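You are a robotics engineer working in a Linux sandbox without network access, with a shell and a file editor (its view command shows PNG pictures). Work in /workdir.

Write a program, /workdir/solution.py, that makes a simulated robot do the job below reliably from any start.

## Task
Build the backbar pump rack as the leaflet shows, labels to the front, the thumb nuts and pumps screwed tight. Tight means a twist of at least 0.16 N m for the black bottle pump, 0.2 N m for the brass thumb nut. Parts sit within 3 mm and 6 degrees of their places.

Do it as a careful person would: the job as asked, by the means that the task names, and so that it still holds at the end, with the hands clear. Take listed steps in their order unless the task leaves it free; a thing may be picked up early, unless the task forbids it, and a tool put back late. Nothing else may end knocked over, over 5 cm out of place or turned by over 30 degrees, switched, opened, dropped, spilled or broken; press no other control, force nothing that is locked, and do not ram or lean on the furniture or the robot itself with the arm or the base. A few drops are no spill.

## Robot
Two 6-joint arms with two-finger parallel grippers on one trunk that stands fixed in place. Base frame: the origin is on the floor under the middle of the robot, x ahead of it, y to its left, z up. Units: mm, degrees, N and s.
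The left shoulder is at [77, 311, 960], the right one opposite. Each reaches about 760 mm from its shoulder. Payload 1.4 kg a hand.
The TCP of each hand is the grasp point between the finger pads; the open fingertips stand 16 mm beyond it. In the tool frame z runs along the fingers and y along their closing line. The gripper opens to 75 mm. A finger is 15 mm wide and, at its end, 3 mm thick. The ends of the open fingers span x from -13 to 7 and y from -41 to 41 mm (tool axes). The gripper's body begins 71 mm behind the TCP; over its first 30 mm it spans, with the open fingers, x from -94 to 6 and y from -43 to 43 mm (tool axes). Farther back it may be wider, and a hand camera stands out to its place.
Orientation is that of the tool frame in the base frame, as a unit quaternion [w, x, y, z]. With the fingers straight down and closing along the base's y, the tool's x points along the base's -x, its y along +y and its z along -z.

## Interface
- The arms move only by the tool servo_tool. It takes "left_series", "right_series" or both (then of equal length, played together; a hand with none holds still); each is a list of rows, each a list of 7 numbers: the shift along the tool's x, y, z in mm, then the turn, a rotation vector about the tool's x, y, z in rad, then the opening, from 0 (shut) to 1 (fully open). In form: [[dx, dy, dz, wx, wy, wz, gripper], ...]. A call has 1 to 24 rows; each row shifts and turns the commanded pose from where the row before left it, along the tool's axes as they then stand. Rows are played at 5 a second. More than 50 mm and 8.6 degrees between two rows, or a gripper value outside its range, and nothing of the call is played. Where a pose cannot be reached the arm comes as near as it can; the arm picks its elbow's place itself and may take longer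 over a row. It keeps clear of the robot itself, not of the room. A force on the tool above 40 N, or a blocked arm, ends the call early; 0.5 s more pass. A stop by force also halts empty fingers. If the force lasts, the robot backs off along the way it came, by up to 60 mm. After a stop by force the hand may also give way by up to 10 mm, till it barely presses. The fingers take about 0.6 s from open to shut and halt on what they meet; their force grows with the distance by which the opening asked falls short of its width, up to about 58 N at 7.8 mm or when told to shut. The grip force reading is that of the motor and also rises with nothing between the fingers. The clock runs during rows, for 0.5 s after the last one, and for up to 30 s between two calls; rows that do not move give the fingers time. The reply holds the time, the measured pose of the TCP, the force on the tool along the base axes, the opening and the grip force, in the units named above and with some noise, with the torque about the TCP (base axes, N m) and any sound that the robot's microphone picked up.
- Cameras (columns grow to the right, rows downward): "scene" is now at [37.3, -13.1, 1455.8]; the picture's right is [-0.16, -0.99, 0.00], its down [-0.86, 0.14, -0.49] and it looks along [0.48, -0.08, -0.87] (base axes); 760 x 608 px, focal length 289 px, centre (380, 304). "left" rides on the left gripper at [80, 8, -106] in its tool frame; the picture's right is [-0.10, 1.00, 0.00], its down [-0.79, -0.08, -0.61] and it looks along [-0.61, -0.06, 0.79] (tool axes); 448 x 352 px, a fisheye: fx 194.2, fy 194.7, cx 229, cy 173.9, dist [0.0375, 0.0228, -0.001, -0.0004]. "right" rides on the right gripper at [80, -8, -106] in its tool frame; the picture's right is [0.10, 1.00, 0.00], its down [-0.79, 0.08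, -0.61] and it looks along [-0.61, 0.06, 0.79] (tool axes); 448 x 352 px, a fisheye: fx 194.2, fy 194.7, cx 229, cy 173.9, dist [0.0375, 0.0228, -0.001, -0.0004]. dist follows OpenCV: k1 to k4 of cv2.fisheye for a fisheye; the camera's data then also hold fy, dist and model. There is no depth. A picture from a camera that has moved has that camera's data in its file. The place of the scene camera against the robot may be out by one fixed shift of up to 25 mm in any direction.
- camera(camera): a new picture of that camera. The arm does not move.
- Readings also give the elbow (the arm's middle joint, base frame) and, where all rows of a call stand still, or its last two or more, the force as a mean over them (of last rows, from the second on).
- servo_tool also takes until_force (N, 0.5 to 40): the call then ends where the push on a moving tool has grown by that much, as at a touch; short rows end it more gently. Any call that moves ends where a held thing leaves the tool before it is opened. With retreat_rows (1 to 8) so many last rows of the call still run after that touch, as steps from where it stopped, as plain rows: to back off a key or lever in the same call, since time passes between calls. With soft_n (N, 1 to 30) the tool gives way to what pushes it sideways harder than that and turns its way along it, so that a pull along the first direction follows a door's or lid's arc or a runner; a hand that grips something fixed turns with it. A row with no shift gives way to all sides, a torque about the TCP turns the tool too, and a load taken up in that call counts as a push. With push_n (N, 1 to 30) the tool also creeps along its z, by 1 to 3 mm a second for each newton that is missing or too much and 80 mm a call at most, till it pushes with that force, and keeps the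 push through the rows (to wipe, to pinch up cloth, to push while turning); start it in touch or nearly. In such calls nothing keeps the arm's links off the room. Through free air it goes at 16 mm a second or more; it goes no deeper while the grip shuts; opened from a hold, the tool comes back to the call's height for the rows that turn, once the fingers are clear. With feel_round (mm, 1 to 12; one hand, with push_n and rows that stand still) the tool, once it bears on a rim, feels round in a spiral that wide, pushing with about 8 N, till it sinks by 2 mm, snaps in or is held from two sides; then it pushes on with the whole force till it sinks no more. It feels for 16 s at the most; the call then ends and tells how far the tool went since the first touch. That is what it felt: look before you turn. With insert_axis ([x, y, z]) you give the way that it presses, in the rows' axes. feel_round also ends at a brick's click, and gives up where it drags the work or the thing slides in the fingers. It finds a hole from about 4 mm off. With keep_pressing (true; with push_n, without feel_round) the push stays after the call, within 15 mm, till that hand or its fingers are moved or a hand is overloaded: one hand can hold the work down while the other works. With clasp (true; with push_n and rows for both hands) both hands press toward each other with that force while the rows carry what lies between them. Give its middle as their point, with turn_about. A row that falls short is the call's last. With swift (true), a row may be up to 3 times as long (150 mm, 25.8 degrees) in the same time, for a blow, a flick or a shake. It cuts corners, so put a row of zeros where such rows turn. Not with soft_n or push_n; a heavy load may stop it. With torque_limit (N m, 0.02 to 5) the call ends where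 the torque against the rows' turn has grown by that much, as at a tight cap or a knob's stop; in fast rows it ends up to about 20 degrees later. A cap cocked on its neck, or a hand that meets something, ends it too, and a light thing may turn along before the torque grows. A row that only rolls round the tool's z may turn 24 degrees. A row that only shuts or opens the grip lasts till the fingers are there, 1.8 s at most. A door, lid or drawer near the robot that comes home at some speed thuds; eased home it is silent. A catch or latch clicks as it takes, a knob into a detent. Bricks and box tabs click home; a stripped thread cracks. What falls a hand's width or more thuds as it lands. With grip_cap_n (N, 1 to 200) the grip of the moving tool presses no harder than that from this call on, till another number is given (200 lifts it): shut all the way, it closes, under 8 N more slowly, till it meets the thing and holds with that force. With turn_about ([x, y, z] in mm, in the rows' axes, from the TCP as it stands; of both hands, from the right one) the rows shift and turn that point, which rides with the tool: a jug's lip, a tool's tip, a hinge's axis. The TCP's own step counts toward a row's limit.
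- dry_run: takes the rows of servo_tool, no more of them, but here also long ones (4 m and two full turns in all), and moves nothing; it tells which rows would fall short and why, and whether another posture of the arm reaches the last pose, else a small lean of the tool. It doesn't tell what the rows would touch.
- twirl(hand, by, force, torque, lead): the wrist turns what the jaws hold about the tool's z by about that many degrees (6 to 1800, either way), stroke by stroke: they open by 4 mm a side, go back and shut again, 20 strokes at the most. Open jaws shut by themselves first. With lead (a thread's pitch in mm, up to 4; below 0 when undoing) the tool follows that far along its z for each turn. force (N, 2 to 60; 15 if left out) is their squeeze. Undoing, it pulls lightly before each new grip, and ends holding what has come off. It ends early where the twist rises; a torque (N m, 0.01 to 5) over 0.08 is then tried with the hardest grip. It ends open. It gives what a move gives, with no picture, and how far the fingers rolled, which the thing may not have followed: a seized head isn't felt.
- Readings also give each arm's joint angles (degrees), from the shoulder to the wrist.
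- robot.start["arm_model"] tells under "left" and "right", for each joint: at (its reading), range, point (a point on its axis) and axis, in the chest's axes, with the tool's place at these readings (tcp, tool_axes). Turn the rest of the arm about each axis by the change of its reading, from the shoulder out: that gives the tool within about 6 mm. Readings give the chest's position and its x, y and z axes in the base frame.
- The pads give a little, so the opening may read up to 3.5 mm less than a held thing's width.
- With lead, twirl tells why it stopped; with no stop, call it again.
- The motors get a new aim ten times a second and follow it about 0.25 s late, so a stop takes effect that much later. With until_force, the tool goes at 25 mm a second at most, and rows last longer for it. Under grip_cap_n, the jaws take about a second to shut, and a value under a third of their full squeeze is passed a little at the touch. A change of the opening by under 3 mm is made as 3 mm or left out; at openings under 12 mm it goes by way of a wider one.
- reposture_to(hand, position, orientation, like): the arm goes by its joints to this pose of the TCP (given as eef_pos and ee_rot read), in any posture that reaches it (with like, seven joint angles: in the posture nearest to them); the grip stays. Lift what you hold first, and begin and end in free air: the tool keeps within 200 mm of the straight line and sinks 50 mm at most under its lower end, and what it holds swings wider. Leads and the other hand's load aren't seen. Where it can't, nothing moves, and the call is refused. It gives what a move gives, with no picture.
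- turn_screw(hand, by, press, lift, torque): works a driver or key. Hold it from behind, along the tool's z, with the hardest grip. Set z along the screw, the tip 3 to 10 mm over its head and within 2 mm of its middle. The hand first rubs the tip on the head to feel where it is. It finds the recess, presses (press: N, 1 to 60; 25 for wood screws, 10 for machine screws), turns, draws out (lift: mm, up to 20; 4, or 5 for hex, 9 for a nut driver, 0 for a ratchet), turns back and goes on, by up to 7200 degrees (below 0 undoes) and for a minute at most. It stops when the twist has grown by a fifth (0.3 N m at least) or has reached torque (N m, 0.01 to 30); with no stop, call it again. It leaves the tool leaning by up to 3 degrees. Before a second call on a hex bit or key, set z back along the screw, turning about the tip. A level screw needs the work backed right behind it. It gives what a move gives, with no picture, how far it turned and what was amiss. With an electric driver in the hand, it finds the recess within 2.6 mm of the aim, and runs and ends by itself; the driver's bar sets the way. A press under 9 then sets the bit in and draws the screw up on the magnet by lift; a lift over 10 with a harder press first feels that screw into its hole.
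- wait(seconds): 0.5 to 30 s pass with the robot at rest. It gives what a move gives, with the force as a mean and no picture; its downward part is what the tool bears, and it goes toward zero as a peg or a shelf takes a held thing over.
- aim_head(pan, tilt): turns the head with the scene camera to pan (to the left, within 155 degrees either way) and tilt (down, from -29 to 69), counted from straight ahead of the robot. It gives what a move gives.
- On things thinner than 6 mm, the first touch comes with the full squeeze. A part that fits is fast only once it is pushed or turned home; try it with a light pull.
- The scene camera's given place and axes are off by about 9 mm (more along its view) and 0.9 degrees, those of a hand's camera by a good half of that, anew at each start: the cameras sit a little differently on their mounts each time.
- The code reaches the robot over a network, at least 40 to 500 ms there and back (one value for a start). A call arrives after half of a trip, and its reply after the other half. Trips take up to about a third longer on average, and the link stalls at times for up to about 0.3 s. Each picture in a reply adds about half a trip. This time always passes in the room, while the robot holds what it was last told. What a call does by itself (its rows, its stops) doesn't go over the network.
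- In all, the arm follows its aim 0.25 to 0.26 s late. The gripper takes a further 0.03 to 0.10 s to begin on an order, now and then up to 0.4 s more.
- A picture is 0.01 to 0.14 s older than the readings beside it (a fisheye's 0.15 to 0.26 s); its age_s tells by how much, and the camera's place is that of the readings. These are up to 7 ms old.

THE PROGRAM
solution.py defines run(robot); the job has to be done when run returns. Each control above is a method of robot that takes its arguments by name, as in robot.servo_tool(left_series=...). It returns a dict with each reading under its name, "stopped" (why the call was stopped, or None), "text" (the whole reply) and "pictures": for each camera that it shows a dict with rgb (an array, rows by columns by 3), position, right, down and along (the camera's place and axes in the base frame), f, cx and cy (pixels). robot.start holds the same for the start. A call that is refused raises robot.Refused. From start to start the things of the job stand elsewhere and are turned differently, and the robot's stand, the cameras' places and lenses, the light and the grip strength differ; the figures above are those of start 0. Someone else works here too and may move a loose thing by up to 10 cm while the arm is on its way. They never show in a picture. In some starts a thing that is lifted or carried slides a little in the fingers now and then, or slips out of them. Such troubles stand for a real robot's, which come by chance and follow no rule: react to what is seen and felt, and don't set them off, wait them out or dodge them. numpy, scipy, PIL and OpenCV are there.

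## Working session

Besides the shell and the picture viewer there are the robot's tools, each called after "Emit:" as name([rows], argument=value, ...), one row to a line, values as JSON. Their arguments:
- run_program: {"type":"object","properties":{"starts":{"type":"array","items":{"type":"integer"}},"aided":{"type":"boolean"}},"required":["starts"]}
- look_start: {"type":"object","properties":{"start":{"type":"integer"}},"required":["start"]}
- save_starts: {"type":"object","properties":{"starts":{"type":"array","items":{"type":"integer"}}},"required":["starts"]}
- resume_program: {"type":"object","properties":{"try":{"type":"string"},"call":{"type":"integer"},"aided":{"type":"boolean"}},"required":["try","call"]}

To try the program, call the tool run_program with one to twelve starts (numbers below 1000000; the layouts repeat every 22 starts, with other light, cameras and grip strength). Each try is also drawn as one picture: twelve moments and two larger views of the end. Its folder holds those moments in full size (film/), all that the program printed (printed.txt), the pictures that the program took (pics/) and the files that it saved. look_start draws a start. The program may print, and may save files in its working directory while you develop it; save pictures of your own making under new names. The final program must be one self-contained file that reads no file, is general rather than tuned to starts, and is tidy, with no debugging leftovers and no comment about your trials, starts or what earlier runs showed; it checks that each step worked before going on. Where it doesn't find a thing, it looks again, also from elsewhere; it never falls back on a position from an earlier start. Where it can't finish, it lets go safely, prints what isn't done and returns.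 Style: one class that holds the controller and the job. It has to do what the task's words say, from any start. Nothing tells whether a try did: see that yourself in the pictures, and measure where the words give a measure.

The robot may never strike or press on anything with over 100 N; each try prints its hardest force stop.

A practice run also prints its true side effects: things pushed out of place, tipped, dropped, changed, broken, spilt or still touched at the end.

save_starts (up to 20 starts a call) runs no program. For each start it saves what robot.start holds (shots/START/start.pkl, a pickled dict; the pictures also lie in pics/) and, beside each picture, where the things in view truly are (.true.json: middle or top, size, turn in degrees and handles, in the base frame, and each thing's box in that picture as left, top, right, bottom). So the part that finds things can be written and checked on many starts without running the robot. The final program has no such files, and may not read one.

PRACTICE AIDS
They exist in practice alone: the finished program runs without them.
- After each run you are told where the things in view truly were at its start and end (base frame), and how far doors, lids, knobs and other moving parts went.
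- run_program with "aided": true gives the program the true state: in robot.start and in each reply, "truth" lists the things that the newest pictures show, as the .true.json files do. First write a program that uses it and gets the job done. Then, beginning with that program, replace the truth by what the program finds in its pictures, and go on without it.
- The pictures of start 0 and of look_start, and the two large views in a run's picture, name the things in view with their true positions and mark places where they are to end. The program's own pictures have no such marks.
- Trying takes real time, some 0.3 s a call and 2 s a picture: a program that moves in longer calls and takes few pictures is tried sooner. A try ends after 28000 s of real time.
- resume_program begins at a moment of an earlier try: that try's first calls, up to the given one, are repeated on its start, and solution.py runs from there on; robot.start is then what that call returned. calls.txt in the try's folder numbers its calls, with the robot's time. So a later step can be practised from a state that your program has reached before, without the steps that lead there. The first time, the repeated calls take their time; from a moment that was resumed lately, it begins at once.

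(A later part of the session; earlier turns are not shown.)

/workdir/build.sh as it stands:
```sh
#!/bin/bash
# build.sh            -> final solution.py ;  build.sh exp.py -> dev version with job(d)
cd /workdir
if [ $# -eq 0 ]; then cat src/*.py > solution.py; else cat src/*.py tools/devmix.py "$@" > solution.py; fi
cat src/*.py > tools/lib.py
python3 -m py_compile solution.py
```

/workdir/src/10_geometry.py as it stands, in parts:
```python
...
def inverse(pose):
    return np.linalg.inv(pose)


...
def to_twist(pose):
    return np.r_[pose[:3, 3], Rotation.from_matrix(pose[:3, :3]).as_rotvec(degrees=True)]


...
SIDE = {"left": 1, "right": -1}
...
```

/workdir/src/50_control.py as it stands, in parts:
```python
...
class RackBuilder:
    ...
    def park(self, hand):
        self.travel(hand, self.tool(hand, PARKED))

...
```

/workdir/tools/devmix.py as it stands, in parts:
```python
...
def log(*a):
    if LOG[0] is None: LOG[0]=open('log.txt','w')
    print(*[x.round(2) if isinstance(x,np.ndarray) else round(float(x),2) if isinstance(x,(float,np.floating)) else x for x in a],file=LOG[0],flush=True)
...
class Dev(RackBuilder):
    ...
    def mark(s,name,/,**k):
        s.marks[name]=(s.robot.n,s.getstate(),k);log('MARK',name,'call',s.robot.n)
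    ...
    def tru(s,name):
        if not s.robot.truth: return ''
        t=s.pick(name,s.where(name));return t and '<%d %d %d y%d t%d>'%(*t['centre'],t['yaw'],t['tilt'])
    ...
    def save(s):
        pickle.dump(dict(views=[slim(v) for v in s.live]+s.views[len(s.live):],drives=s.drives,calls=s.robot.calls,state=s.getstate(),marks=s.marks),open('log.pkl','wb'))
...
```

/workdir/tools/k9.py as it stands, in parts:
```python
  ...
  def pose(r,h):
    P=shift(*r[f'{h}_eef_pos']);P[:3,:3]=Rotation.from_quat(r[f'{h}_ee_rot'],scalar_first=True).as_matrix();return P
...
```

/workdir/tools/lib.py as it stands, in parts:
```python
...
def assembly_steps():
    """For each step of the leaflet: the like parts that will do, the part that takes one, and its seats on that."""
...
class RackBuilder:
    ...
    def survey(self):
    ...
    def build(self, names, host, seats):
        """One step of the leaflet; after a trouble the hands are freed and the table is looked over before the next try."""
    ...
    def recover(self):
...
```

```bash
cd /workdir && cat src/50_control.py src/60_survey.py
```

```text
# ------------------------------------------------------------------ the robot

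TABLE_HEIGHT = 740.0
PARKED = np.array([-60.0, 0, 88, 80, 90, 0])
STANDOFF = 45.0
# Where each hand takes its first pictures: bearing from the rack's, distance, height, azimuth, tilt, roll.
TOUR = ((45, 250, 270, -15, 5, 0), (38, 370, 270, -50, 35, 20), (28, 460, 280, -50, 50, -15),
        (12, 445, 300, 10, 55, 25), (5, 340, 270, 35, 20, -20), (-14, 330, 260, 35, 10, 25),
        (-7, 490, 270, 55, 45, 0), (6, 510, 250, 0, 35, -25), (20, 330, 330, -20, 40, 0))


class Trouble(Exception):
    """A step that did not work; it may be tried again."""


class Stopped(Trouble):
    """A move that the robot has ended early."""


class Friction:
    """Learns by how much an arm's joints trail their commands, and which way each last moved."""

    def __init__(self):
        self.edges, self.heading = FRICTION.copy(), np.zeros(6)

    def lead(self, side):
        """The command's lead for joints on the verge of going back (side -1) or forth (1), or in between."""
        return self.edges[0] + (side + 1) / 2 * (self.edges[1] - self.edges[0])

    def side(self, trailing):
        return np.clip(2 * (trailing - self.edges[0]) / np.maximum(self.edges[1] - self.edges[0], 0.2) - 1, -1, 1)

    def learn(self, trailing, moving):
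        miss = np.clip(trailing - self.lead(self.heading), -0.6, 0.6) * moving
        self.edges = np.clip(self.edges + miss * (0.2 + np.outer([-0.1, 0.1], self.heading)), FRICTION - 0.6, FRICTION + 0.6)


class RackBuilder:
    """Poses are in the rack's frame, with z = 0 on the table, once the survey has found the rack."""

    def __init__(self, robot):
        self.robot, self.reply = robot, robot.start
        self.aim = {hand: self.read_pose(hand) for hand in SIDE}
        self.opening = dict.fromkeys(SIDE, OPEN)
        self.base = {hand: shift(z=-TABLE_HEIGHT) for hand in SIDE}
        self.zeros = {hand: np.zeros(6) for hand in SIDE}
        self.mount = {hand: inverse(self.aim[hand]) @ View(robot.start["pictures"][hand]).pose for hand in SIDE}
        self.friction = {hand: Friction() for hand in SIDE}
        self.parts, self.held, self.built = {}, dict.fromkeys(SIDE), ["rack"]
        self.tried, self.vacated, self.lost = [], [], set()

    # -------------------------------------------------------------- where the hands are

    def read_pose(self, hand):
        pose = shift(*self.reply[f"{hand}_eef_pos"])
        pose[:3, :3] = Rotation.from_quat(self.reply[f"{hand}_ee_rot"], scalar_first=True).as_matrix()
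        return pose

    def gap(self, hand):
        return self.reply[f"{hand}_opening"]

    def read_joints(self, hand):
        """The joint angles that agree best with the readings of both the joints and the pose."""
        joints, read = np.delete(self.reply[f"{hand}_joint angles"], 2), self.read_pose(hand)
        pose = forward(hand, joints)
        slope, miss = jacobian(hand, joints, pose[:3, 3]), np.r_[read[:3, 3] - pose[:3, 3], to_twist(read @ inverse(pose))[3:]]
        return joints + np.linalg.solve(slope.T @ slope + np.eye(6), slope.T @ miss)

    def trailing(self, hand):
        return solve_arm(hand, self.aim[hand])[0] - self.read_joints(hand)

    def link_angles(self, hand):
        """Joint readings with bending and backlash added, but without the errors of the joints' zeros."""
        joints = self.read_joints(hand)
        return joints + sag(hand, joints) - BACKLASH * self.friction[hand].heading

    def joints(self, hand):
        return self.link_angles(hand) + self.zeros[hand]

    def tool(self, hand, joints=None):
        return self.base[hand] @ forward(hand, self.joints(hand) if joints is None else joints)

    def reach(self, hand, poses):
        """Joint angles for poses of the tool, and how much the arm has to spare there."""
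        joints, spare = solve_arm(hand, inverse(self.base[hand]) @ poses)
        read = joints - self.zeros[hand]
        return joints, np.minimum(spare, 2 * np.minimum(read - JOINT_MIN, JOINT_MAX - read).min(-1))

    def look(self, hand):
        view = View(self.robot.camera(camera=hand)["pictures"][hand], hand)
        view.joints, view.opening, view.mount = self.link_angles(hand), self.gap(hand), self.mount[hand]
        view.pose = self.tool(hand) @ view.mount
        return view

    # -------------------------------------------------------------- moving

    def play(self, hand, aims, openings=None, **options):
        """Sends commanded poses, one a row, with the opening in mm for each."""
        openings = np.broadcast_to(self.opening[hand] if openings is None else openings, len(aims))
        rows, stretch = [], 3 if options.get("swift") else 1
        for aim, opening in zip(aims, openings):
            for pose in between(self.aim[hand], aim, 48 * stretch, 8.3 * stretch):
                twist = to_twist(inverse(self.aim[hand]) @ pose)
                step, spin = twist[:3].round(1), np.radians(twist[3:]).round(4)  # as fine as the robot takes them
                rows.append([*step.tolist(), *spin.tolist(), float(np.clip(opening / OPEN, 0, 1))])
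                self.aim[hand] = self.aim[hand] @ from_twist(np.r_[step, np.degrees(spin)])
        for i in range(0, len(rows), 24):
            self.reply = self.robot.servo_tool(**{f"{hand}_series": rows[i:i + 24]}, **options)
            self.opening[hand] = OPEN * rows[i:i + 24][-1][6]
            if self.reply["stopped"]:
                reason = self.reply["stopped"]
                self.resync(hand)
                raise Stopped(f"the {hand} arm {reason}")

    def drive(self, hand, path, free=True, **options):
        """Takes the joints along a path of true angles, each led by its friction; free says that nothing is touched.

        A joint that is to stand still gets a command in the middle of its friction, which holds it best.
        """
        friction, read = self.friction[hand], self.read_joints(hand)
        steps = np.diff(np.r_[[self.joints(hand)], path], axis=0)
        side = friction.side(self.trailing(hand)) * steps.any(0)
        heading, run, commands = friction.heading, np.zeros(6), []
        for joints, step in zip(path, steps):
            side, heading = (np.clip(state + step / 0.12, -1, 1) for state in (side, heading))
            run = np.clip(run + step / 0.3, -1, 1)
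            commands.append(joints - self.zeros[hand] - sag(hand, joints) + BACKLASH * heading + friction.lead(side))
        self.play(hand, forward(hand, np.clip(commands, JOINT_MIN - 1, JOINT_MAX + 1)), **options)
        moving = (np.abs(run) > 0.9) & (run * side > 0.8)
        friction.heading = np.where(moving, np.sign(run), np.clip(friction.heading + (self.read_joints(hand) - read) / BACKLASH, -1, 1))
        self.note_drive(hand, path, run, side, free)
        if "out of reach" in self.reply["text"]:
            self.resync(hand)
        elif free and np.abs(self.trailing(hand)).max() > 3.5:
            self.resync(hand)
            raise Trouble(f"something holds the {hand} arm up")
        elif free:
            friction.learn(self.trailing(hand), moving)

    def note_drive(self, *a):
        pass

    def follow(self, hand, poses, **options):
        joints, spare = self.reach(hand, np.asarray(poses))
        if spare.min() < -1:
            raise Trouble(f"the {hand} arm can't reach that far")
        self.drive(hand, joints, **options)

    def resync(self, hand):
        """Makes the arm's command known again."""
        for joints in (self.read_joints(hand) + self.friction[hand].lead(0), self.read_joints(hand)):
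            pose = self.aim[hand] = forward(hand, np.clip(joints, JOINT_MIN, JOINT_MAX))
            quaternion = Rotation.from_matrix(pose[:3, :3]).as_quat(scalar_first=True)
            with contextlib.suppress(self.robot.Refused):
                self.reply = self.robot.reposture_to(hand=hand, position=pose[:3, 3].tolist(), orientation=quaternion.tolist())
                return

    def glide(self, hand, goal, step=12, **options):
        self.follow(hand, between(self.tool(hand), goal, step, 6), **options)

    def swing(self, hand, joints):
        """Goes by the joints, through air that is known to be free."""
        start = self.joints(hand)
        count = int(np.abs(joints - start).max() / 4.5) + 2
        self.drive(hand, np.linspace(start, joints, count)[1:])

    def slopes(self, hand, spot):
        """The shift of a spot (tool frame) and the turn of the tool, per degree of each joint."""
        joints = self.joints(hand)
        return np.kron(np.eye(2), self.base[hand][:3, :3]) @ jacobian(hand, joints, apply(forward(hand, joints), spot))

    def nudge(self, hand, steps):
        """Moves single joints by small steps, each with a run-up from above or from the side that it last came from."""
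        way = np.where([1, 0, 0, 0, 1, 1] * (self.friction[hand].heading < 0), -1, 1)
        start = way * np.minimum(way * steps - RUN_UP, 0) * (steps != 0)
        self.drive(hand, self.joints(hand) + start + np.outer([0, 0, 0.4, 0.7, 0.88, 1], steps - start))

    def settle(self, hand, goal, spot, enough, hover=0.0, length=0.0):
        """Trims joints till a spot (tool frame) is where the goal pose has it; gives the miss that is left.

        With hover the spot stays that high, at the place from which a dip takes it there.
        length is that of a part whose ends have to be in place too.
        """
        weights = np.array([1, 1, 0.7, 0.12, 0.12, 0.08]) + np.radians(length) * np.array([0, 0, 0, 0.1, 0, 0.5])
        for trial in range(9):
            slope, tool = self.slopes(hand, spot), self.tool(hand)
            miss = np.r_[apply(goal, spot) - apply(tool, spot), to_twist(goal @ inverse(tool))[3:]]
            rise, height = slope[2], -miss[2]
            if hover:
                slope, miss = slope - np.outer(slope[:, 1], rise / rise[1]), miss + slope[:, 1] * height / rise[1]
            error = np.linalg.norm(weights * miss)
            steps = best_steps(weights[:, None] * slope, weights * miss) * (error > enough * (1 + trial / 8))
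            if hover and not -5.5 < height + rise @ steps - hover < 7:
                steps[1] = (hover - height - rise @ steps) / rise[1]
            self.say("  settle", trial, height, miss, steps)
            if trial == 8 or not steps.any():
                return error
            self.nudge(hand, steps)

    def dip(self, hand, spot, depth):
        """Lowers a spot (tool frame) by the shoulder joint alone, or lifts it."""
        shares = np.linspace(0, 1, int(max(depth / 2.5, -depth / 5)) + 2)[1:]
        step = np.eye(6)[1] * -depth / self.slopes(hand, spot)[2, 1]
        self.drive(hand, self.joints(hand) + np.outer(shares, step), free=depth < 0)

    def set_opening(self, hand, opening, **options):
        self.play(hand, [self.aim[hand]], opening, **options)

    # -------------------------------------------------------------- keeping clear

    def obstacles(self, hand, without=()):
        other = next(h for h in SIDE if h != hand)
        away = list(without) + [self.held[hand] and self.held[hand].name]
        return ([part for name, part in self.parts.items() if name not in away]
                + [Part("other hand", gripper_shape(round(self.gap(other)), 20), self.tool(other))])

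    def riding(self, hand, opening=None):
        """The gripper and what it holds, in the tool's frame."""
        opening = max(self.gap(hand), self.opening[hand]) if opening is None else opening
        return [Part("gripper", gripper_shape(round(opening), 4), np.eye(4))] + [p for p in [self.held[hand]] if p]

    def arm_gap(self, hand, joints, obstacles):
        """The gap between the obstacles and the forearm with the link that follows it."""
        elbow, knee, wrist = (apply(self.base[hand], frame[:3, 3]) for frame in links(hand, joints)[2:5])
        points = np.r_[np.linspace(elbow, knee, 6)[2:], np.linspace(knee, wrist, 3)[1:]]
        return depth_in(points, np.concatenate([p.planes() for p in obstacles])) - 42

    def detours(self, hand, pose):
        """Joint angles for the pose and for poses above it, drawn back toward the shoulder."""
        back = unit((apply(self.base[hand], shoulder(hand)) - pose[:3, 3]) * [1, 1, 0])
        found = [self.reach(hand, pose)[0]]
        for lift, pull in ((30, 0), (70, 0), (120, 0), (170, 0), (30, 50), (80, 60), (140, 60), (200, 70), (150, 140), (260, 150)):
            joints, spare = self.reach(hand, shift(*(lift * Z + pull * back)) @ pose @ turn(1, np.array([0, -8, -16])))
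            found += list(joints[spare > 3][:1])
        return found

    def travel(self, hand, goal):
        """Takes the hand to a pose by the shortest way found that keeps clear of everything."""
        moving, obstacles, start = self.riding(hand), self.obstacles(hand), self.tool(hand)
        ends = np.array([start, goal])
        room = clearance(moving, ends, obstacles)
        stops = self.detours(hand, start), self.detours(hand, goal)

        def length(a, b):
            return np.abs(b - a) @ [9, 8, 7, 3.5, 3, 2] / 1.8

        @functools.cache
        def leg(a, b):
            a, b = stops[a[0]][a[1]], stops[b[0]][b[1]]
            path = np.linspace(a, b, int(length(a, b) / 9) + 2)[1:]
            poses = self.tool(hand, path)
            apart = np.linalg.norm(poses[:, None, :3, 3] - ends[:, :3, 3], axis=2)
            gaps = clearance(moving, poses, obstacles)
            return path, gaps, np.min(gaps - np.minimum(18, np.min(room - 1.5 + 0.25 * apart, 1)))

        routes = sorted(itertools.product(range(len(stops[0])), range(len(stops[1]))), key=lambda r: sum(
            map(length, (stops[0][0], stops[0][r[0]], stops[1][r[1]]), (stops[0][r[0]], stops[1][r[1]], stops[1][0]))))
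        best, margin = None, -12
        for i, j in routes:
            legs = [((0, 0), (0, i)), ((1, j), (1, 0)), ((0, i), (1, j))]
            if all(leg(*pair)[2] > margin for pair in legs):
                best, margin = [leg(*legs[k]) for k in (0, 2, 1)], min(leg(*pair)[2] for pair in legs)
                if margin >= 0:
                    break
        if best is None or min(b[1].min() for b in best) < min(1, room.min() - 2):
            raise Trouble(f"no free way for the {hand} hand")
        path, gaps = (np.concatenate([b[k] for b in best]) for k in (0, 1))
        path, gaps = np.r_[[stops[0][0]], path], np.r_[room[0], gaps]
        strides = np.r_[0, np.maximum(length(path[:-1], path[1:]), 1e-3)]
        covered = np.cumsum(strides)
        speed = np.minimum(np.clip(1.6 * ndimage.minimum_filter1d(gaps, 3), 10, 40), 10 + np.minimum(covered, covered[-1] - covered))
        clock = np.cumsum(strides / speed)
        ticks = np.linspace(0, clock[-1], int(clock[-1]) + 2)[1:]
        self.drive(hand, np.transpose([np.interp(ticks, clock, column) for column in path.T]))

    def park(self, hand):
        self.travel(hand, self.tool(hand, PARKED))

    # -------------------------------------------------------------- calibration

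    def camera_pose(self, hand, link_angles, errors):
        seat = shift(*shoulder(hand)) @ from_twist(errors[12:]) @ shift(*-shoulder(hand))
        return self.base[hand] @ seat @ forward(hand, link_angles + errors[:6]) @ self.mount[hand] @ from_twist(errors[6:12])

    def find_mount(self, hand, views):
        """Seats the camera on its gripper by the outline of the fingers, which all views share."""
        steady = copy.copy(views[0])
        steady.rgb = np.percentile([view.rgb for view in views], 60, axis=0).astype(np.uint8)
        steady.pose, steady.mount = self.mount[hand], None
        fingers = Part("fingers", finger_outline(), np.eye(4))
        share = fit([([steady], shift(*steady.pose[:3, 3]), [5, 4, 5, 0.4, 0.4, 0.4])], [fingers], [steady])[0]
        if share[0] < 0.5:
            raise Trouble(f"the {hand} camera doesn't see its fingers")
        self.mount[hand] = steady.pose
        for view in views:
            view.pose, view.mount = self.tool(hand, view.joints) @ steady.pose, steady.pose

    def calibrate(self, views):
        """Finds the errors of the joints' zeros and of the seats from features that the pictures share."""
        features = [find_features(view, ndimage.binary_erosion(view.open_sight(), iterations=3)) for view in views]
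        matches = {(i, j): match_features(features[i][1], features[j][1])
                   for i, j in itertools.combinations(range(len(views)), 2)
                   if views[i].pose[:3, 2] @ views[j].pose[:3, 2] > 0.5}
        count, own = len(views), {"left": slice(0, 18), "right": slice(18, 36)}
        spread = np.r_[ERROR_SPREAD, ERROR_SPREAD, np.tile([0.3, 0.3, 0.3, 0.06, 0.06, 0.06], count)]
        state = np.zeros(len(spread))
        for tolerance in (0.12, 0.05, 0.015, 0.006):
            points, *sightings = landmarks(views, [f[0] for f in features], matches, tolerance)
            if len(points) < 100:
                raise Trouble("the hand cameras see too little to calibrate the arms")
            for _ in range(6):
                slope = np.c_[np.zeros((6 * count, 36)), np.eye(6 * count)]
                for i, view in enumerate(views):
                    first, *nudged = (self.camera_pose(view.hand, view.joints, state[own[view.hand]] + nudge)
                                      for nudge in np.r_[np.zeros((1, 18)), 0.01 * np.eye(18)])
                    slope[6 * i:6 * i + 6, own[view.hand]] = np.transpose([to_twist(inverse(first) @ p) for p in nudged]) / 0.01
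                normal, pull, follow, self.error = reduce_bundle(views, points, *sightings)
                step = np.linalg.solve(slope.T @ normal @ slope + np.diag(spread ** -2), slope.T @ pull - state / spread ** 2)
                state, points = state + step, follow(slope @ step)
                for view, twist in zip(views, state[36:].reshape(-1, 6)):
                    view.pose = self.camera_pose(view.hand, view.joints, state[own[view.hand]]) @ from_twist(twist)
        for hand in SIDE:
            errors = state[own[hand]]
            self.base[hand] = self.base[hand] @ shift(*shoulder(hand)) @ from_twist(errors[12:]) @ shift(*-shoulder(hand))
            self.zeros[hand], self.mount[hand] = errors[:6], self.mount[hand] @ from_twist(errors[6:12])
        self.state, self.points = state, len(points)

    def take_tour(self, hand):
        """Pictures of the table from high above it, in many postures."""
        middle = apply(self.base[hand], shoulder(hand)) * [1, 1, 0]
        toward, side, views = np.degrees(np.arctan2(-middle[1], -middle[0])), SIDE[hand], []
        for bearing, distance, height, azimuth, tilt, roll in TOUR:
            pose = shift(*middle) @ turn(2, toward + side * bearing) @ shift(distance, 0, height)
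            self.swing(hand, self.reach(hand, pose @ pointing(side * azimuth, tilt) @ turn(2, roll))[0])
            views.append(self.look(hand))
        self.swing(hand, PARKED)
        return views

    # -------------------------------------------------------------- finding things

    def reframe(self, pose, views):
        """Makes a pose the origin."""
        for hand in SIDE:
            self.base[hand] = inverse(pose) @ self.base[hand]
        for thing in list(views) + list(self.parts.values()):
            thing.pose = inverse(pose) @ thing.pose

    def others(self, *names):
        return [part for name, part in self.parts.items() if name not in names]

    def blockers(self, *names):
        """What may hide the named parts."""
        return self.others(*names) + [TABLE]

    def find(self, name, views, height=0.0, middle=(40, 0), reach=(280, 440), yaws=None, least=0.0):
        """Looks for a part that stands upright at a height, wherever no other part is."""
        shape, others = SHAPES[name.rstrip(" 123")], self.blockers(name)
        length, width = np.ptp(shape.skin, axis=0)[[1, 0]]
        yaws = np.arange(0, 180, 4 if length > 100 else 15 if length > 1.5 * width else 22.5) if yaws is None else yaws
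        known = [part for part in others if part.shape.colour]
        best, most = None, least
        for score, pose in guesses(views, shape, height, known, middle, reach, yaws):
            part = Part(name, shape, pose)
            (share,), (count,), _ = fit([([part], pose, [3, 3, 1, 0, 0, 2 + 400 / length])], [part], views, others)
            core = apply(part.pose, template(shape)[0])
            free = all(depth_in(core, other.planes()) > -1 for other in known)
            if free and score > 0.08 and share > 0.18 and score * share > most:
                best, most = part, score * share
        if best is None:
            raise Trouble(f"the {name} is not in sight")
        self.parts[name] = best
        self.say("found", name, most, to_twist(best.pose))
        best.pose = flat_pose(*best.pose[:3, 3], wrap(yaw_of(best.pose), 180))
        if "bottle" in name or "pump" in name:
            self.find_turn(best, views, np.arange(0, 180 if "bottle" in name else 360, 22.5))
        return best

    def find_turn(self, part, views, turns):
        """Tries turns of a part about its axis, for its label or its nozzle, and keeps the best."""
        trials = [Part(part.name, part.shape, pose) for pose in part.pose @ turn(2, turns)]
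        spread, others = [1, 1, 0.5, 0, 0, turns[1] / 3], self.blockers(part.name)
        fits = [fit([([trial], trial.pose, spread)], [trial], views, others, 2) for trial in trials]
        score = [count[0] * share[0] for share, count, _ in fits]
        part.pose = trials[np.argmax(score)].pose

    def scene_view(self):
        view = View(self.robot.camera(camera="scene")["pictures"]["scene"])
        view.pose = self.base["left"] @ view.pose
        return view

    def set_support(self, name, carried, views):
        """Puts the stand or the holder under the row of three that it carries."""
        row = np.array([self.parts[n].pose[:2, 3] for n in carried])
        along = np.linalg.svd(row - row.mean(0))[2][0]
        pose = flat_pose(*row.mean(0), 0, wrap(np.degrees(np.arctan2(along[1], along[0])) - 90 * (name == "holder"), 180))
        self.parts[name] = Part(name, SHAPES[name], pose)

    def survey(self):
        for hand in SIDE:
            self.swing(hand, PARKED)
            self.resync(hand)
        scene = self.scene_view()
        score, pose = guesses([scene], SHAPES["rack"], 0, [], (500, 0), (300, 600), np.arange(-60, 61, 5), 1, 6)[0]
        self.reframe(pose, [])
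        tours = {hand: self.take_tour(hand) for hand in SIDE}
        for hand in SIDE:
            self.find_mount(hand, tours[hand])
        views = tours["left"] + tours["right"]
        self.calibrate(views)
        self.find_all(views)

    def find_all(self, views):
        rack = Part("rack", SHAPES["rack"], guesses(views, SHAPES["rack"], 0, [], (0, 0), (70, 70), np.arange(-12, 13, 2), 1)[0][1])
        for spread in ([5, 5, 7, 0.5, 0.7, 1.5], [1, 1, 1, 0.5, 0.5, 0.5]):
            share = fit([([rack], rack.pose, spread)], [rack], views)[0][0]
        self.say("rack", share)
        if share < 0.4:
            raise Trouble("the rack is not in sight")
        self.parts = {"rack": rack}
        self.reframe(rack.pose, views)
        self.find("leaflet", views, 0, (150, 0), (60, 120), np.arange(-12, 13, 3))
        pumps, tags = [f"pump {n}" for n in (1, 2, 3)], [f"{colour} tag" for colour in COLOURS]
        for name in pumps:
            self.find(name, views, STAND_TOP, yaws=np.arange(0, 360, 45))
        self.set_support("stand", pumps, views)
        for colour in COLOURS:
            self.find(f"{colour} bottle", views, yaws=np.arange(0, 90, 22.5))
        keeper = self.find("keeper", views, REST_TOP)
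        self.parts["rest"] = Part("rest", SHAPES["rest"], keeper.pose @ shift(z=-REST_TOP))
        for name in ("pan", "grate"):
            self.find(name, views)
        for name in tags:
            self.find(name, views, HOLDER_FLOOR)
        self.set_support("holder", tags, views)
        holder = self.parts["holder"]
        fit([([holder], holder.pose, [2, 2, 0.5, 0, 0, 1.5])], [holder], views, self.blockers("holder"))
        for name in tags:
            slot = np.round(apply(inverse(holder.pose), self.parts[name].pose[:3, 3])[1] / PITCH)
            self.parts[name].pose = holder.pose @ shift(0, slot * PITCH, HOLDER_FLOOR)
        for name in ("nut 1", "nut 2"):
            self.find(name, views, yaws=[0])
        for name, part in self.parts.items():
            if name not in ("rest", "rack", *tags):
                fit([([part], part.pose, [1.5, 1.5, 1, 0, 0, 2])], [part], views, self.blockers(name))

    def say(self, *words):
        pass
```

```bash
cd /workdir && cat src/45_grips.py tools/devmix.py
```

```text
# ------------------------------------------------------------------ how parts are handled

PAD = np.array([0, 0, 8.0])  # the middle of the fingers' pads; a tilted finger ends about 10 lower
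TILTS, ROUND = np.arange(15, 86, 5.0), np.arange(-180, 180, 7.5)


# A point of a part for the middle of the pads, the azimuths of the tool, the part's width there, how much
# wider the fingers open, a penalty, and by how much the whole hand leans about the part's y.
Hold = collections.namedtuple("Hold", "point azimuths width play penalty lean", defaults=(0, 0))


class Handling:
    """The grips for a kind of part, and the heights by which it is taken and put.

    lift takes the part clear of where it lies, depth is the way from the mouth of its place to its seat, and
    slack its room in that mouth. over is the height of what else it passes above the mouth, tail how far it
    reaches below its origin, fall how far above its seat it may be let go, and aside how far it has to be
    drawn back for the camera to see past it.
    """

    def __init__(self, holds, lift, depth, slack, force, tilt=42, past=0.0, stands=True,
                 over=0.0, tail=0.0, fall=2.8, aside=0.0, torque=None, pitch=None):
        self.lift, self.depth, self.slack, self.force, self.stands = lift, depth, slack, force, stands
        self.over, self.tail, self.fall, self.aside, self.torque, self.pitch = over, tail, fall, aside, torque, pitch
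        rows = np.array([(*hold.point, azimuth, angle, *hold[2:]) for hold in holds for azimuth in hold.azimuths for angle in TILTS])
        x, y, z, azimuths, tilts, self.widths, plays, penalties, leans = rows.T
        self.grips = shift(x, y, z) @ turn(1, leans) @ turn(2, azimuths) @ shift(past) @ pointing(0, tilts) @ shift(*-PAD)
        self.openings, self.penalties = self.widths + plays, penalties + ((tilts - tilt) / 17) ** 2


ALONG = (-90, 90)
HANDLING = {
    "bottle": Handling([Hold((0, 0, 112), ROUND, 23, 22), Hold((0, 0, 112), ROUND, 23, 9, 6)],
                       30, BLOCK_TOP - BASE_TOP, 1.5, 45, past=4),
    "keeper": Handling([Hold((0, y, 7.2 - abs(lean) / 7), ALONG, 40, 12, abs(y) / 25 + abs(lean) / 10, lean)
                        for y in (-108, -36, 0, 36, 108) for lean in (-15, -8, 0, 8, 15)],
                       25, STUD_TOP - POST_TOP, 1.1, 50, tilt=35, stands=False,
                       over=BASE_TOP + NECK_TOP - STUD_TOP, fall=7, aside=65),
    "nut": Handling([Hold((0, 0, 12.5), ROUND, 25.5, 16)], 25, STUD_TOP - POST_TOP - PLATE, 1.0, 50, torque=0.32, pitch=1),
    "pump": Handling([Hold((0, 0, 13.2), ROUND, 32, 16)], TUBE + 12, BASE_TOP + NECK_TOP - COLLAR_SEAT, 1.2, 45,
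                     past=2, stands=False, tail=TUBE, torque=0.27, pitch=3),
    "pan": Handling([Hold((0, side * 98.5, 14.7), (0, 180), 2.5, 9, 3) for side in (-1, 1)]
                    + [Hold((side * 23.2, y, 14.7), ALONG, 2.5, 9, abs(y) / 40) for side in (-1, 1) for y in (-60, -30, 0, 30, 60)]
                    + [Hold((0, y, 14.7), ALONG, 49, 9, abs(y) / 40 - 2) for y in (-70, -40, 0, 40, 70)], 25, 9, 1.7, 40),
    "grate": Handling([Hold((0, 0, 22.5), ROUND, 12.4, 16)], 25, 13.6, 1.7, 40),
    "tag": Handling([Hold((0, 0, 27), (0,), 50, 12), Hold((0, 0, 27), ALONG, 5, 12, 5)], 25, RAIL_TOP - BASE_TOP, 0.8, 25, stands=False),
}


def kind_of(name):
    return next(kind for kind in HANDLING if kind in name)


JITTER = (0.25, 0.25, 0.25, 0.05, 0.05, 0.05)  # how far one picture's camera may be from where it is reckoned
PLAY = (0.3, 0.3, 0.1, 0.05, 0.05, 0.15)  # how far a part may have shifted in the rack since the last picture
Plan = collections.namedtuple("Plan", "name hand grip width opening goal worth")


def copy_of(part):
    return Part(part.name, part.shape, part.pose)


def landing_spots(slack):
    """Where to try a part, ahead of and beside the middle of its place, the likeliest first.

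    The camera judges distance worst, and a part that is pressed on a rim slides ahead by itself.
    """
    spots = grid(1.3 * np.arange(-3, 4), 1.0 * np.arange(-2, 3)) * max(slack, 1)
    spots = spots[np.argsort(np.linalg.norm(spots / [1.7, 1], axis=1) + 0.01 * spots[:, 0])]
    return np.r_[spots[:1], spots[:5], spots[:19]] - [0.4, 0]


def assembly_steps():
    """For each step of the leaflet: the like parts that will do, the part that takes one, and its seats on that."""
    either_way, any_way = turn(2, np.array([0, 180])), turn(2, np.arange(0, 360, 30))
    row = list(zip(COLOURS, (PITCH, 0, -PITCH)))
    rolled = np.concatenate([shift(POCKET_X, 0, POST_TOP + roll / 4) @ turn(1, -roll) @ either_way for roll in (0, 6)])
    return [*(([f"{colour} bottle"], "rack", shift(POCKET_X, y, BASE_TOP) @ either_way) for colour, y in row),
            (["keeper"], "rack", rolled),
            *((["nut 1", "nut 2"], "rack", shift(POCKET_X, y, POST_TOP + PLATE) @ any_way) for y in (POST_Y, -POST_Y)),
            *((["pump 1", "pump 2", "pump 3"], f"{COLOURS[i]} bottle", shift(z=COLLAR_SEAT - BASE_TOP) @ any_way) for i in (2, 1, 0)),
            (["pan"], "rack", shift(PAN_X, 0, BASE_TOP) @ either_way),
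            (["grate"], "pan", shift(z=2) @ either_way),
            *(([f"{colour} tag"], "rack", shift(SLOT_X, y, BASE_TOP)[None]) for colour, y in row)]




import pickle, time, traceback, os, glob
np.set_printoptions(precision=2, suppress=True, linewidth=170)
class Spy:
    """dev only: records every call"""
    def __init__(s, robot):
        s.r=robot; s.start=robot.start; s.Refused=robot.Refused; s.n=0; s.calls=[]; s.truth=robot.start.get('truth'); s.t=0
    def __getattr__(s, name):
        def f(**kw):
            r=getattr(s.r,name)(**kw); s.n+=1
            if r.get('truth'): s.truth=r['truth']
            s.t=r.get('time_s',s.t)
            s.calls.append((s.n,name,kw,{k:v for k,v in r.items() if k not in('pictures','text','truth')}))
            extra=[l[:200] for l in r['text'].split('\n') if name!='camera' and l.strip() and not l.startswith(('time_s','left_','right_','chest','head pan')) and 'joints allow' not in l]
            if r.get('stopped') or extra: log('   [call',s.n,'stopped:',r.get('stopped'),extra,']')
            return r
        return f
LOG=[None];T0=time.time()
def log(*a):
    if LOG[0] is None: LOG[0]=open('log.txt','w')
    print(*[x.round(2) if isinstance(x,np.ndarray) else round(float(x),2) if isinstance(x,(float,np.floating)) else x for x in a],file=LOG[0],flush=True)
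def slim(v):
    return {k:(cv2.imencode('.png',x)[1] if k=='rgb' else copy.deepcopy(x)) for k,x in v.__dict__.items()}
def fat(d):
    v=View.__new__(View);v.__dict__.update(d);v.rgb=cv2.imdecode(d['rgb'],1);return v
class Dev(RackBuilder):
    def __init__(s, robot):
        s.views=[]; s.marks={}; s.drives=[]; s.live=[]; spy=Spy(robot)
        if 'left' not in (spy.start.get('pictures') or {}) or 'right' not in spy.start['pictures']:
            old=pickle.load(open('/workdir/shots/0/start.pkl','rb'));spy.start={**old,**spy.start,'pictures':old['pictures']}
        super().__init__(spy)
    def look(s, *a, **k):
        v=super().look(*a, **k); s.note(v); return v
    def note(s,v):
        v.call=s.robot.n; v.truth=s.robot.truth; s.views.append(slim(v)); s.live.append(v) if not s.parts else None
    def note_drive(s,hand,path,run,side,free):
        s.drives.append((s.robot.n,hand,s.read_joints(hand),s.trailing(hand),run,side,free,s.friction[hand].edges.copy(),np.array(path),s.joints(hand),s.held[hand] and s.held[hand].name))
    def say(s,*w): log('%d %.0f'%(s.robot.n,s.robot.t),*w)
    def mark(s,name,/,**k):
        s.marks[name]=(s.robot.n,s.getstate(),k);log('MARK',name,'call',s.robot.n)
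    def restore(s,run,name):
        L=pickle.load(open(f'/workdir/runs/{run}/log.pkl','rb'));n,S,k=L['marks'][name];s.setstate(S);s.robot.n=n;return k
    def true(s,name):
        return [t for t in s.robot.truth if name in t['name']]
    PEEK=False
    def truly(s,name):
        if not (s.robot.truth and s.PEEK): return ''
        h=next((h for h in SIDE if s.held[h]),None) or max(SIDE,key=lambda h:np.abs(s.joints(h)-PARKED).max())
        s.look(h);return s.tru(name)
    MID={'nut':(0,0,6.3),'pump':(-5.6,0,-27),'bottle':(0,0,61.3),'keeper':(0,0,2.3),'pan':(0,0,7.8),'grate':(0,0,12.3),'tag':(0,0,18),'rack':(0,0,61)}
    def pick(s,name,pose):
        w=name.split();key={'nut':'thumb nut','pump':'bottle pump','keeper':'keeper','rack':'pump rack','pan':'drip pan'}.get(w[0],w[0]);kind=w[-1]
        T=[t for t in s.true(key) if kind.isdigit() or kind in t['name']]
        at=apply(inverse(s.base['left']),pose[:3,3])
        return min(T,key=lambda t:np.linalg.norm(t['centre']-at)) if T else None
    def where(s,name):
        h=next((h for h in SIDE if s.held[h] and s.held[h].name==name),None)
        return s.carried(h) if h else s.parts[name].pose
    def tru(s,name):
        if not s.robot.truth: return ''
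        t=s.pick(name,s.where(name));return t and '<%d %d %d y%d t%d>'%(*t['centre'],t['yaw'],t['tilt'])
    def judge(s,hand):
        """true minus estimated place of the held part against the rack"""
        if not (s.robot.truth and s.held[hand]): return
        n=s.held[hand].name;t=s.pick(n,s.carried(hand));r=s.pick('rack',s.parts['rack'].pose)
        if not(t and r): return
        R=flat_pose(*(r['centre']-61*Z),r['yaw']+90);e=inverse(s.parts['rack'].pose)@s.carried(hand)
        log('   ERR',n,(apply(inverse(R),t['centre'])-apply(e,s.MID[kind_of(n)])).round(1),'tilt',t['tilt'],round(lean_of(e),1),'az',round(wrap(yaw_of(s.tool(hand))+180)),'rack',r['centre'],r['yaw'])
    def save(s):
        pickle.dump(dict(views=[slim(v) for v in s.live]+s.views[len(s.live):],drives=s.drives,calls=s.robot.calls,state=s.getstate(),marks=s.marks),open('log.pkl','wb'))
    def getstate(s):
        st={k:x for k,x in s.__dict__.items() if k not in('robot','reply','views','live','drives','marks','parts','held')}
        st['tried']=[tuple(p) for p in s.tried]
        st['friction']={h:f.__dict__ for h,f in s.friction.items()}
        enc=lambda p:p and {**p.__dict__,'how':None,'shape':next(k for k,x in SHAPES.items() if x is p.shape)}
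        return copy.deepcopy((st,{k:enc(p) for k,p in s.parts.items()},{k:enc(p) for k,p in s.held.items()},{k:x for k,x in s.reply.items() if k not in('pictures','text')}))
    def setstate(s,S):
        def dec(d):
            if not d: return None
            p=Part.__new__(Part);p.__dict__.update(d);p.shape=SHAPES[d['shape']];p.how=next((HANDLING[k] for k in HANDLING if k in p.name),None);return p
        s.built=['rack'];fr=s.friction;s.__dict__.update(S[0]);[fr[h].__dict__.update(f) for h,f in S[0].get('friction',{}).items()];s.friction=fr;s.tried=[Plan(*p) for p in S[0].get('tried',[]) if len(p)==len(Plan._fields)];s.parts={k:dec(d) for k,d in S[1].items() if k!='table'};s.held={k:dec(d) for k,d in S[2].items()};s.reply=S[3]
import resource,re
def START():
    import json
    T=json.load(open('/workdir/tools/starts.json'));k=min(T,key=lambda k:np.linalg.norm(np.subtract(T[k],FIRST[0])))
    return int(k) if np.linalg.norm(np.subtract(T[k],FIRST[0]))<2 else -1
FIRST=[None]
def run(robot):
    FIRST[0]=robot.start['left_eef_pos']
    d=Dev(robot)
    try: job(d)
    finally: d.save(); log('cpu',time.process_time(),'robot',d.robot.t,'calls',d.robot.n,'rss',resource.getrusage(0).ru_maxrss//1000,'wall',time.time()-T0)
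```

```bash
cd /workdir && cat > tools/full1.py <<'EOF'
CAP=2700
class Capped(BaseException): pass
_play=Dev.play
def play(d,*a,**k):
    if d.robot.t>CAP: raise Capped()
    return _play(d,*a,**k)
Dev.play=play
def job(d):
    try:
        d.survey();d.mark('surveyed');failed=0
        for k,(names,host,seats) in enumerate(assembly_steps()):
            if host not in d.built or (k in (4,5) and 'keeper' not in d.built): continue
            log('=== STEP',k,names);d.mark(f'step {k}')
            try:
                name=d.build(names,host,seats)
                log('DONE',name,to_twist(inverse(d.parts[host].pose@seats[0])@d.parts[name].pose),d.tru(name),d.tru(host))
            except Trouble as t:
                log('FAILED',t);failed+=1
                if failed>1: return
                try: d.recover()
                except Trouble as t: log('FAILED recover',t);return
            except Exception:
                log(traceback.format_exc());return
            d.save() if k%4==3 else 0
        for h in SIDE: d.park(h)
    except Capped: log('CAPPED')
EOF
./build.sh tools/full1.py && cat src/10_geometry.py src/20_camera.py
```

```text
"""Builds the backbar pump rack with two soft arms.

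The arms are calibrated from their own cameras, every part is located by fitting
its shape to the pictures, and every step is looked at again before the next.
Lengths are in mm and angles in degrees.
"""
import collections
import contextlib
import copy
import functools
import itertools

import cv2
import numpy as np
from scipy import ndimage, sparse
from scipy.spatial import ConvexHull
from scipy.spatial.transform import Rotation

# ------------------------------------------------------------------ poses

X, Y, Z = np.eye(3)


def unit(v):
    v = np.asarray(v, float)
    return v / (np.linalg.norm(v, axis=-1, keepdims=True) + 1e-12)


def wrap(angle, period=360):
    return (angle + period / 2) % period - period / 2


def shift(x=0.0, y=0.0, z=0.0):
    x, y, z = np.broadcast_arrays(x, y, z)
    pose = np.tile(np.eye(4), x.shape + (1, 1))
    pose[..., 0, 3], pose[..., 1, 3], pose[..., 2, 3] = x, y, z
    return pose


def turn(axis, angle):
    """Pose turned about the axis 0, 1 or 2; angle may be an array."""
    angle = np.radians(angle)
    pose = np.tile(np.eye(4), np.shape(angle) + (1, 1))
    i, j = (axis + 1) % 3, (axis + 2) % 3
    pose[..., i, i] = pose[..., j, j] = np.cos(angle)
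    pose[..., j, i], pose[..., i, j] = np.sin(angle), -np.sin(angle)
    return pose


def flat_pose(x, y, z, yaw=0.0):
    return shift(x, y, z) @ turn(2, yaw)


def inverse(pose):
    return np.linalg.inv(pose)


def apply(pose, points):
    return np.asarray(points, float) @ np.swapaxes(pose[..., :3, :3], -1, -2) + (
        pose[..., None, :3, 3] if np.ndim(points) > 1 else pose[..., :3, 3])


def from_twist(twist):
    pose = shift(*twist[:3])
    pose[:3, :3] = Rotation.from_rotvec(twist[3:], degrees=True).as_matrix()
    return pose


def to_twist(pose):
    return np.r_[pose[:3, 3], Rotation.from_matrix(pose[:3, :3]).as_rotvec(degrees=True)]


def yaw_of(pose):
    return np.degrees(np.arctan2(pose[1, 0], pose[0, 0]))


def lean_of(pose):
    return np.degrees(np.arccos(np.clip(pose[2, 2], -1, 1)))


def between(start, end, step, swing):
    """Poses along the straight way from start to end, without start."""
    twist = to_twist(inverse(start) @ end)
    count = int(np.ceil(max(np.linalg.norm(twist[:3]) / step, np.linalg.norm(twist[3:]) / swing, 1e-6)))
    return np.array([start @ from_twist(twist * (i + 1) / count) for i in range(count)])


def pointing(azimuth, tilt):
    """Tool with a level closing line, its fingers tilted from straight down toward azimuth."""
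    return turn(2, azimuth) @ turn(1, 180 - np.asarray(tilt, float))


# ------------------------------------------------------------------ arms

SIDE = {"left": 1, "right": -1}
JOINT_MIN = np.array([-148.0, -88, 2, -88, 2, -118])
JOINT_MAX = np.array([66.0, 118, 175, 88, 178, 118])  # the first keeps the arm off the robot's chest
UPPER_ARM, FOREARM, WRIST, FLANGE = 264.0, (245.0, 60.0), 74.0, (166.3, -44.0)
FRICTION = np.array([(-0.27, -1.0, -0.75, -0.5, -0.5, -0.4),  # how far a joint trails its command, going back
                     (0.27, 0.78, 0.3, 0.55, 0.5, 0.42)])  # and forth
SCATTER = np.array([0.08, 0.14, 0.3, 0.17, 0.13, 0.13])  # how far from its aim it comes to rest
RUN_UP = np.array([0.4, 0.9, 0.9, 0.9, 0.9, 0.9])  # the way that it needs to end one move like another
OPEN = 75.0
BACKLASH = np.array([0.13, 0.06, 0.03, 0.03, 0.08, 0.05])
FLEX = np.array([0.0, 0.045, 0.1, 0.4, 0.5, 0.3])  # degrees per N m
ERROR_SPREAD = np.r_[0.8, 0.4, 0.5, 2, 2, 3.5,  # the joints' zeros
                     0.6, 0.6, 0.6, 0.35, 0.35, 0.35,  # the camera's seat
                     7, 4, 4, 0.3, 0.6, 0.1]  # the shoulder's seat


def shoulder(hand):
    return np.array([60.0, 300.0 * SIDE[hand], 960.0])


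def links(hand, joints):
    """Frames of the six joints and of the tool."""
    side, q = SIDE[hand], np.moveaxis(np.asarray(joints, float), -1, 0)
    steps = (shift(*shoulder(hand)) @ turn(2, -side * q[0]),
             shift(20) @ turn(1, q[1]),
             shift(z=UPPER_ARM) @ turn(1, q[2] - 90),
             shift(FOREARM[0], 0, FOREARM[1]) @ turn(1, q[3]),
             shift(WRIST) @ turn(2, side * (q[4] - 90)),
             turn(0, -side * q[5]),
             shift(FLANGE[0], 0, FLANGE[1]) @ turn(1, 90))
    return list(itertools.accumulate(steps, np.matmul))


def forward(hand, joints):
    return links(hand, joints)[-1]


def solve_arm(hand, pose):
    """Joint angles for tool poses, and what is to spare of reach and joint ranges."""
    side, fore = SIDE[hand], np.hypot(*FOREARM)
    wrist = pose[..., :3, 3] - FLANGE[0] * pose[..., :3, 2] + FLANGE[1] * pose[..., :3, 0] - shoulder(hand)
    azimuth = np.degrees(np.arctan2(wrist[..., 1], wrist[..., 0]))
    local = turn(2, -azimuth) @ pose
    pitch = wrap(np.degrees(np.arctan2(-local[..., 2, 2], local[..., 0, 2])) - 90) + 90
    yaw = np.degrees(np.arcsin(np.clip(local[..., 1, 2], -1, 1)))
    out = np.hypot(wrist[..., 0], wrist[..., 1]) - 20 - WRIST * np.cos(np.radians(pitch))
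    up = wrist[..., 2] + WRIST * np.sin(np.radians(pitch))
    span = np.hypot(out, up)

    def corner(a, b, c):
        return np.degrees(np.arccos(np.clip((a * a + b * b - c * c) / (2 * a * b), -1, 1)))

    lift = np.degrees(np.arctan2(out, up)) - corner(UPPER_ARM, span, fore)
    elbow = 180 - corner(UPPER_ARM, fore, span) + np.degrees(np.arctan2(FOREARM[1], FOREARM[0]))
    rest = turn(2, -yaw) @ turn(1, -pitch) @ local
    roll = -side * np.degrees(np.arctan2(rest[..., 2, 1], rest[..., 1, 1]))
    joints = np.stack([-side * azimuth, lift, elbow, pitch - lift - elbow + 90, 90 + side * yaw, roll], -1)
    in_range = np.minimum(joints - JOINT_MIN, JOINT_MAX - joints).min(-1)
    return joints, np.minimum(UPPER_ARM + fore - span, 2 * in_range)


def jacobian(hand, joints, point):
    """Shift of a point that rides with the tool, and the tool's turn, per degree of each joint."""
    side, frames = SIDE[hand], links(hand, joints)
    axes = np.array([f[:3, :3] @ a for f, a in zip(frames, (-side * Z, Y, Y, Y, side * Z, -side * X))])
    arms = point - np.array([f[:3, 3] for f in frames[:6]])
    return np.r_[np.radians(np.cross(axes, arms).T), axes.T]


def best_steps(slope, miss):
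    """The steps of those joints that, for all their scatter, should leave least of a miss."""
    options = []
    for chosen in itertools.product((0, 1), repeat=6):
        used = slope * chosen
        steps = np.linalg.solve(used.T @ used + 0.03 * np.eye(6), used.T @ miss)
        options.append((miss @ (miss - used @ steps) + np.sum((0.6 * SCATTER * used) ** 2) + 0.02 * sum(chosen), steps))
    return min(options, key=lambda option: option[0])[1]


def sag(hand, joints):
    """How far the links bend under their own weight, joint by joint."""
    frames = links(hand, joints)
    masses = ((1.15, frames[2][:3, 3], 2), (0.9, frames[3][:3, 3], 3), (0.9, apply(frames[6], [-40, 0, -120]), 6))
    torque = sum(-9.81e-3 * kg * np.degrees(jacobian(hand, joints, at)[2]) * (np.arange(6) < carried_by)
                 for kg, at, carried_by in masses)
    return FLEX * torque


# ------------------------------------------------------------------ cameras

class View:
    """A picture with its lens and the pose of its camera."""

    def __init__(self, picture, hand=None):
        self.rgb, self.hand = np.ascontiguousarray(picture["rgb"], np.uint8), hand
        self.focal = np.array([picture["f"], picture.get("fy", picture["f"])])
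        self.centre = np.array([picture["cx"], picture["cy"]])
        self.fisheye = picture.get("dist")
        left, _, right = np.linalg.svd(np.array([picture["right"], picture["down"], picture["along"]], float).T)
        self.pose = shift(*picture["position"])
        self.pose[:3, :3] = left @ right
        self.joints = self.opening = self.mount = None

    @property
    def blind(self):
        """The solids of the camera's own gripper."""
        if self.mount is None:
            return np.zeros((0, 10, 4))
        return Part("gripper", gripper_shape(round(self.opening)), self.pose @ inverse(self.mount)).planes(1.2)

    def _stretch(self, angle):
        return 1 + sum(k * angle ** (2 * i + 2) for i, k in enumerate(self.fisheye))

    def lens(self, points):
        """Pixels of points given in the camera's frame."""
        if self.fisheye is None:
            scale = 1 / np.maximum(points[..., 2], 1e-3)
        else:
            radius = np.hypot(points[..., 0], points[..., 1]) + 1e-9
            angle = np.arctan2(radius, points[..., 2])
            scale = angle * self._stretch(np.minimum(angle, 1.6)) / radius
        return points[..., :2] * scale[..., None] * self.focal + self.centre

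    def project(self, points):
        return self.lens((np.asarray(points, float) - self.pose[:3, 3]) @ self.pose[:3, :3])

    def bearings(self, pixels):
        """Unit rays through pixels, in the camera's frame."""
        plane = (np.asarray(pixels, float) - self.centre) / self.focal
        radius = np.linalg.norm(plane, axis=-1, keepdims=True) + 1e-9
        angle = np.arctan(radius)
        if self.fisheye is not None:
            for _ in range(10):
                angle = radius / self._stretch(angle)
        return np.concatenate([plane * np.sin(angle) / radius, np.cos(angle)], -1)

    def on_level(self, pixels, height):
        rays = self.bearings(pixels) @ self.pose[:3, :3].T
        return self.pose[:3, 3] + rays * (height - self.pose[2, 3]) / np.minimum(rays[..., 2:], -1e-3)

    def inside(self, pixels, border=3):
        height, width = self.rgb.shape[:2]
        ok = np.all((pixels >= border) & (pixels <= [width - 1 - border, height - 1 - border]), -1)
        if self.fisheye is not None:
            ok &= np.linalg.norm(pixels - self.centre, axis=-1) < LENS_CIRCLE - border
        return ok

    def open_sight(self, known=()):
        """1 where the picture shows the room, 0 where it shows known parts, the camera's own gripper or nothing."""
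        height, width = self.rgb.shape[:2]
        pixels = np.stack(np.meshgrid(np.arange(2, width, 4), np.arange(2, height, 4)), -1).reshape(-1, 2)
        clear = self.inside(pixels) & ~hidden(apply(self.pose, 500 * self.bearings(pixels)), self.pose[:3, 3], self.blind)
        clear = cv2.resize(clear.reshape(height // 4, -1).astype(np.float32), (width, height), interpolation=cv2.INTER_NEAREST)
        for part in known:
            for points in part.shape.wires:
                local = apply(inverse(self.pose) @ part.pose, points)
                if local[:, 2].min() > 0:
                    cv2.fillConvexPoly(clear, cv2.convexHull(np.rint(self.lens(local).clip(-2000, 2000)).astype(np.int32)), 0)
        return clear


LENS_CIRCLE = 226


def find_features(view, mask):
    sift = cv2.SIFT_create(1200, contrastThreshold=0.015, enable_precise_upscale=True)
    points, codes = sift.detectAndCompute(cv2.cvtColor(view.rgb, cv2.COLOR_RGB2GRAY), mask.astype(np.uint8))
    if codes is None:
        return np.zeros((0, 2)), np.zeros((0, 128), np.float32)
    pixels = np.array([p.pt for p in points])
    first = np.unique(pixels.round(2), axis=0, return_index=True)[1]
    return pixels[first], np.sqrt(codes[first] / codes[first].sum(1, keepdims=True))


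def match_features(first, second):
    """Index pairs of features that are each other's clear best."""
    if min(len(first), len(second)) < 2:
        return np.zeros((0, 2), int)
    gap = np.sqrt(np.maximum(2 - 2 * first @ second.T, 0))
    best, two = gap.argmin(1), np.partition(gap, 1, axis=1)
    clear = (two[:, 0] < 0.78 * two[:, 1]) & (gap.argmin(0)[best] == np.arange(len(best)))
    return np.c_[np.flatnonzero(clear), best[clear]]


def landmarks(views, pixels, matches, tolerance):
    """Chains matches into points in space; gives the points and rows of view, point, pixel."""
    first = np.r_[0, np.cumsum([len(p) for p in pixels])]
    owner = np.repeat(np.arange(len(views)), np.diff(first))
    rays = np.concatenate([v.bearings(p) @ v.pose[:3, :3].T for v, p in zip(views, pixels)])
    eyes = np.array([v.pose[:3, 3] for v in views])[owner]
    a, b = np.concatenate([m + first[[i, j]] for (i, j), m in matches.items()]).T
    meet = np.abs(np.sum(unit(np.cross(eyes[b] - eyes[a], rays[a])) * rays[b], 1)) < tolerance
    graph = sparse.coo_matrix((np.ones(meet.sum()), (a[meet], b[meet])), (len(rays),) * 2)
    count, chain = sparse.csgraph.connected_components(graph, directed=False)
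    across = np.eye(3) - rays[:, :, None] * rays[:, None]
    normal, pull = np.tile(1e-9 * np.eye(3), (count, 1, 1)), np.zeros((count, 3, 1))
    np.add.at(normal, chain, across)
    np.add.at(pull, chain, across @ eyes[:, :, None])
    points = np.linalg.solve(normal, pull)[..., 0]
    depth = np.sum((points[chain] - eyes) * rays, 1)
    miss = np.linalg.norm(np.cross(points[chain] - eyes, rays), axis=1)
    size = np.bincount(chain)
    good = size >= 3
    good &= np.bincount(np.unique(np.c_[chain, owner], axis=0)[:, 0]) == size
    good[chain[(depth < 60) | (depth > 8000) | (miss > 1.2 * tolerance * depth)]] = False
    used = good[chain]
    return points[good], owner[used], (np.cumsum(good) - 1)[chain[used]], np.concatenate(pixels)[used]


def reduce_bundle(views, points, seen_in, seen_point, seen_at):
    """Normal equations for steps of the cameras, and a function that lets the points follow them."""
    poses = np.array([v.pose for v in views])[seen_in]
    local = np.einsum("nji,nj->ni", poses[:, :3, :3], points[seen_point] - poses[:, :3, 3])
    nudged = local[:, None] + np.r_[np.zeros((1, 3)), 0.01 * np.eye(3)]
    pixels = np.zeros((len(local), 4, 2))
    for i, view in enumerate(views):
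        pixels[seen_in == i] = view.lens(nudged[seen_in == i])
    miss = seen_at - pixels[:, 0]
    error = np.linalg.norm(miss, axis=1)
    weight = 1 / (0.35 * np.hypot(1, error / max(0.4, 2 * np.median(error))))
    slope = (pixels[:, 1:] - pixels[:, :1]).transpose(0, 2, 1) / 0.01 * weight[:, None, None]
    miss = (miss * weight[:, None]).ravel()

    def blocks(values, column, columns):
        size = (2 * len(values), values.shape[2] * columns)
        return sparse.bsr_matrix((values, column, np.arange(len(values) + 1)), size).tocsr()

    by_camera = blocks(np.concatenate([-slope, np.radians(np.cross(slope, local[:, None]))], 2), seen_in, len(views))
    slope = slope @ poses[:, :3, :3].transpose(0, 2, 1)
    by_point = blocks(slope, seen_point, len(points))
    own = np.zeros((len(points), 3, 3))
    np.add.at(own, seen_point, slope.transpose(0, 2, 1) @ slope)
    own += 1e-5 * np.trace(own, axis1=1, axis2=2)[:, None, None] * np.eye(3)
    own = sparse.bsr_matrix((np.linalg.inv(own), np.arange(len(points)), np.arange(len(points) + 1))).tocsr()
    mixed, pull = by_camera.T @ by_point, by_point.T @ miss

    def follow(step):
        move = (own @ (pull - mixed.T @ step)).reshape(-1, 3)
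        limit = 0.4 * np.linalg.norm(points - poses[:, :3, 3].mean(0), axis=1, keepdims=True)
        return points + move * np.minimum(1, limit / (np.linalg.norm(move, axis=1, keepdims=True) + 1e-9))

    normal = (by_camera.T @ by_camera - mixed @ own @ mixed.T).toarray()
    return normal, by_camera.T @ miss - mixed @ (own @ pull), follow, np.median(error)
```

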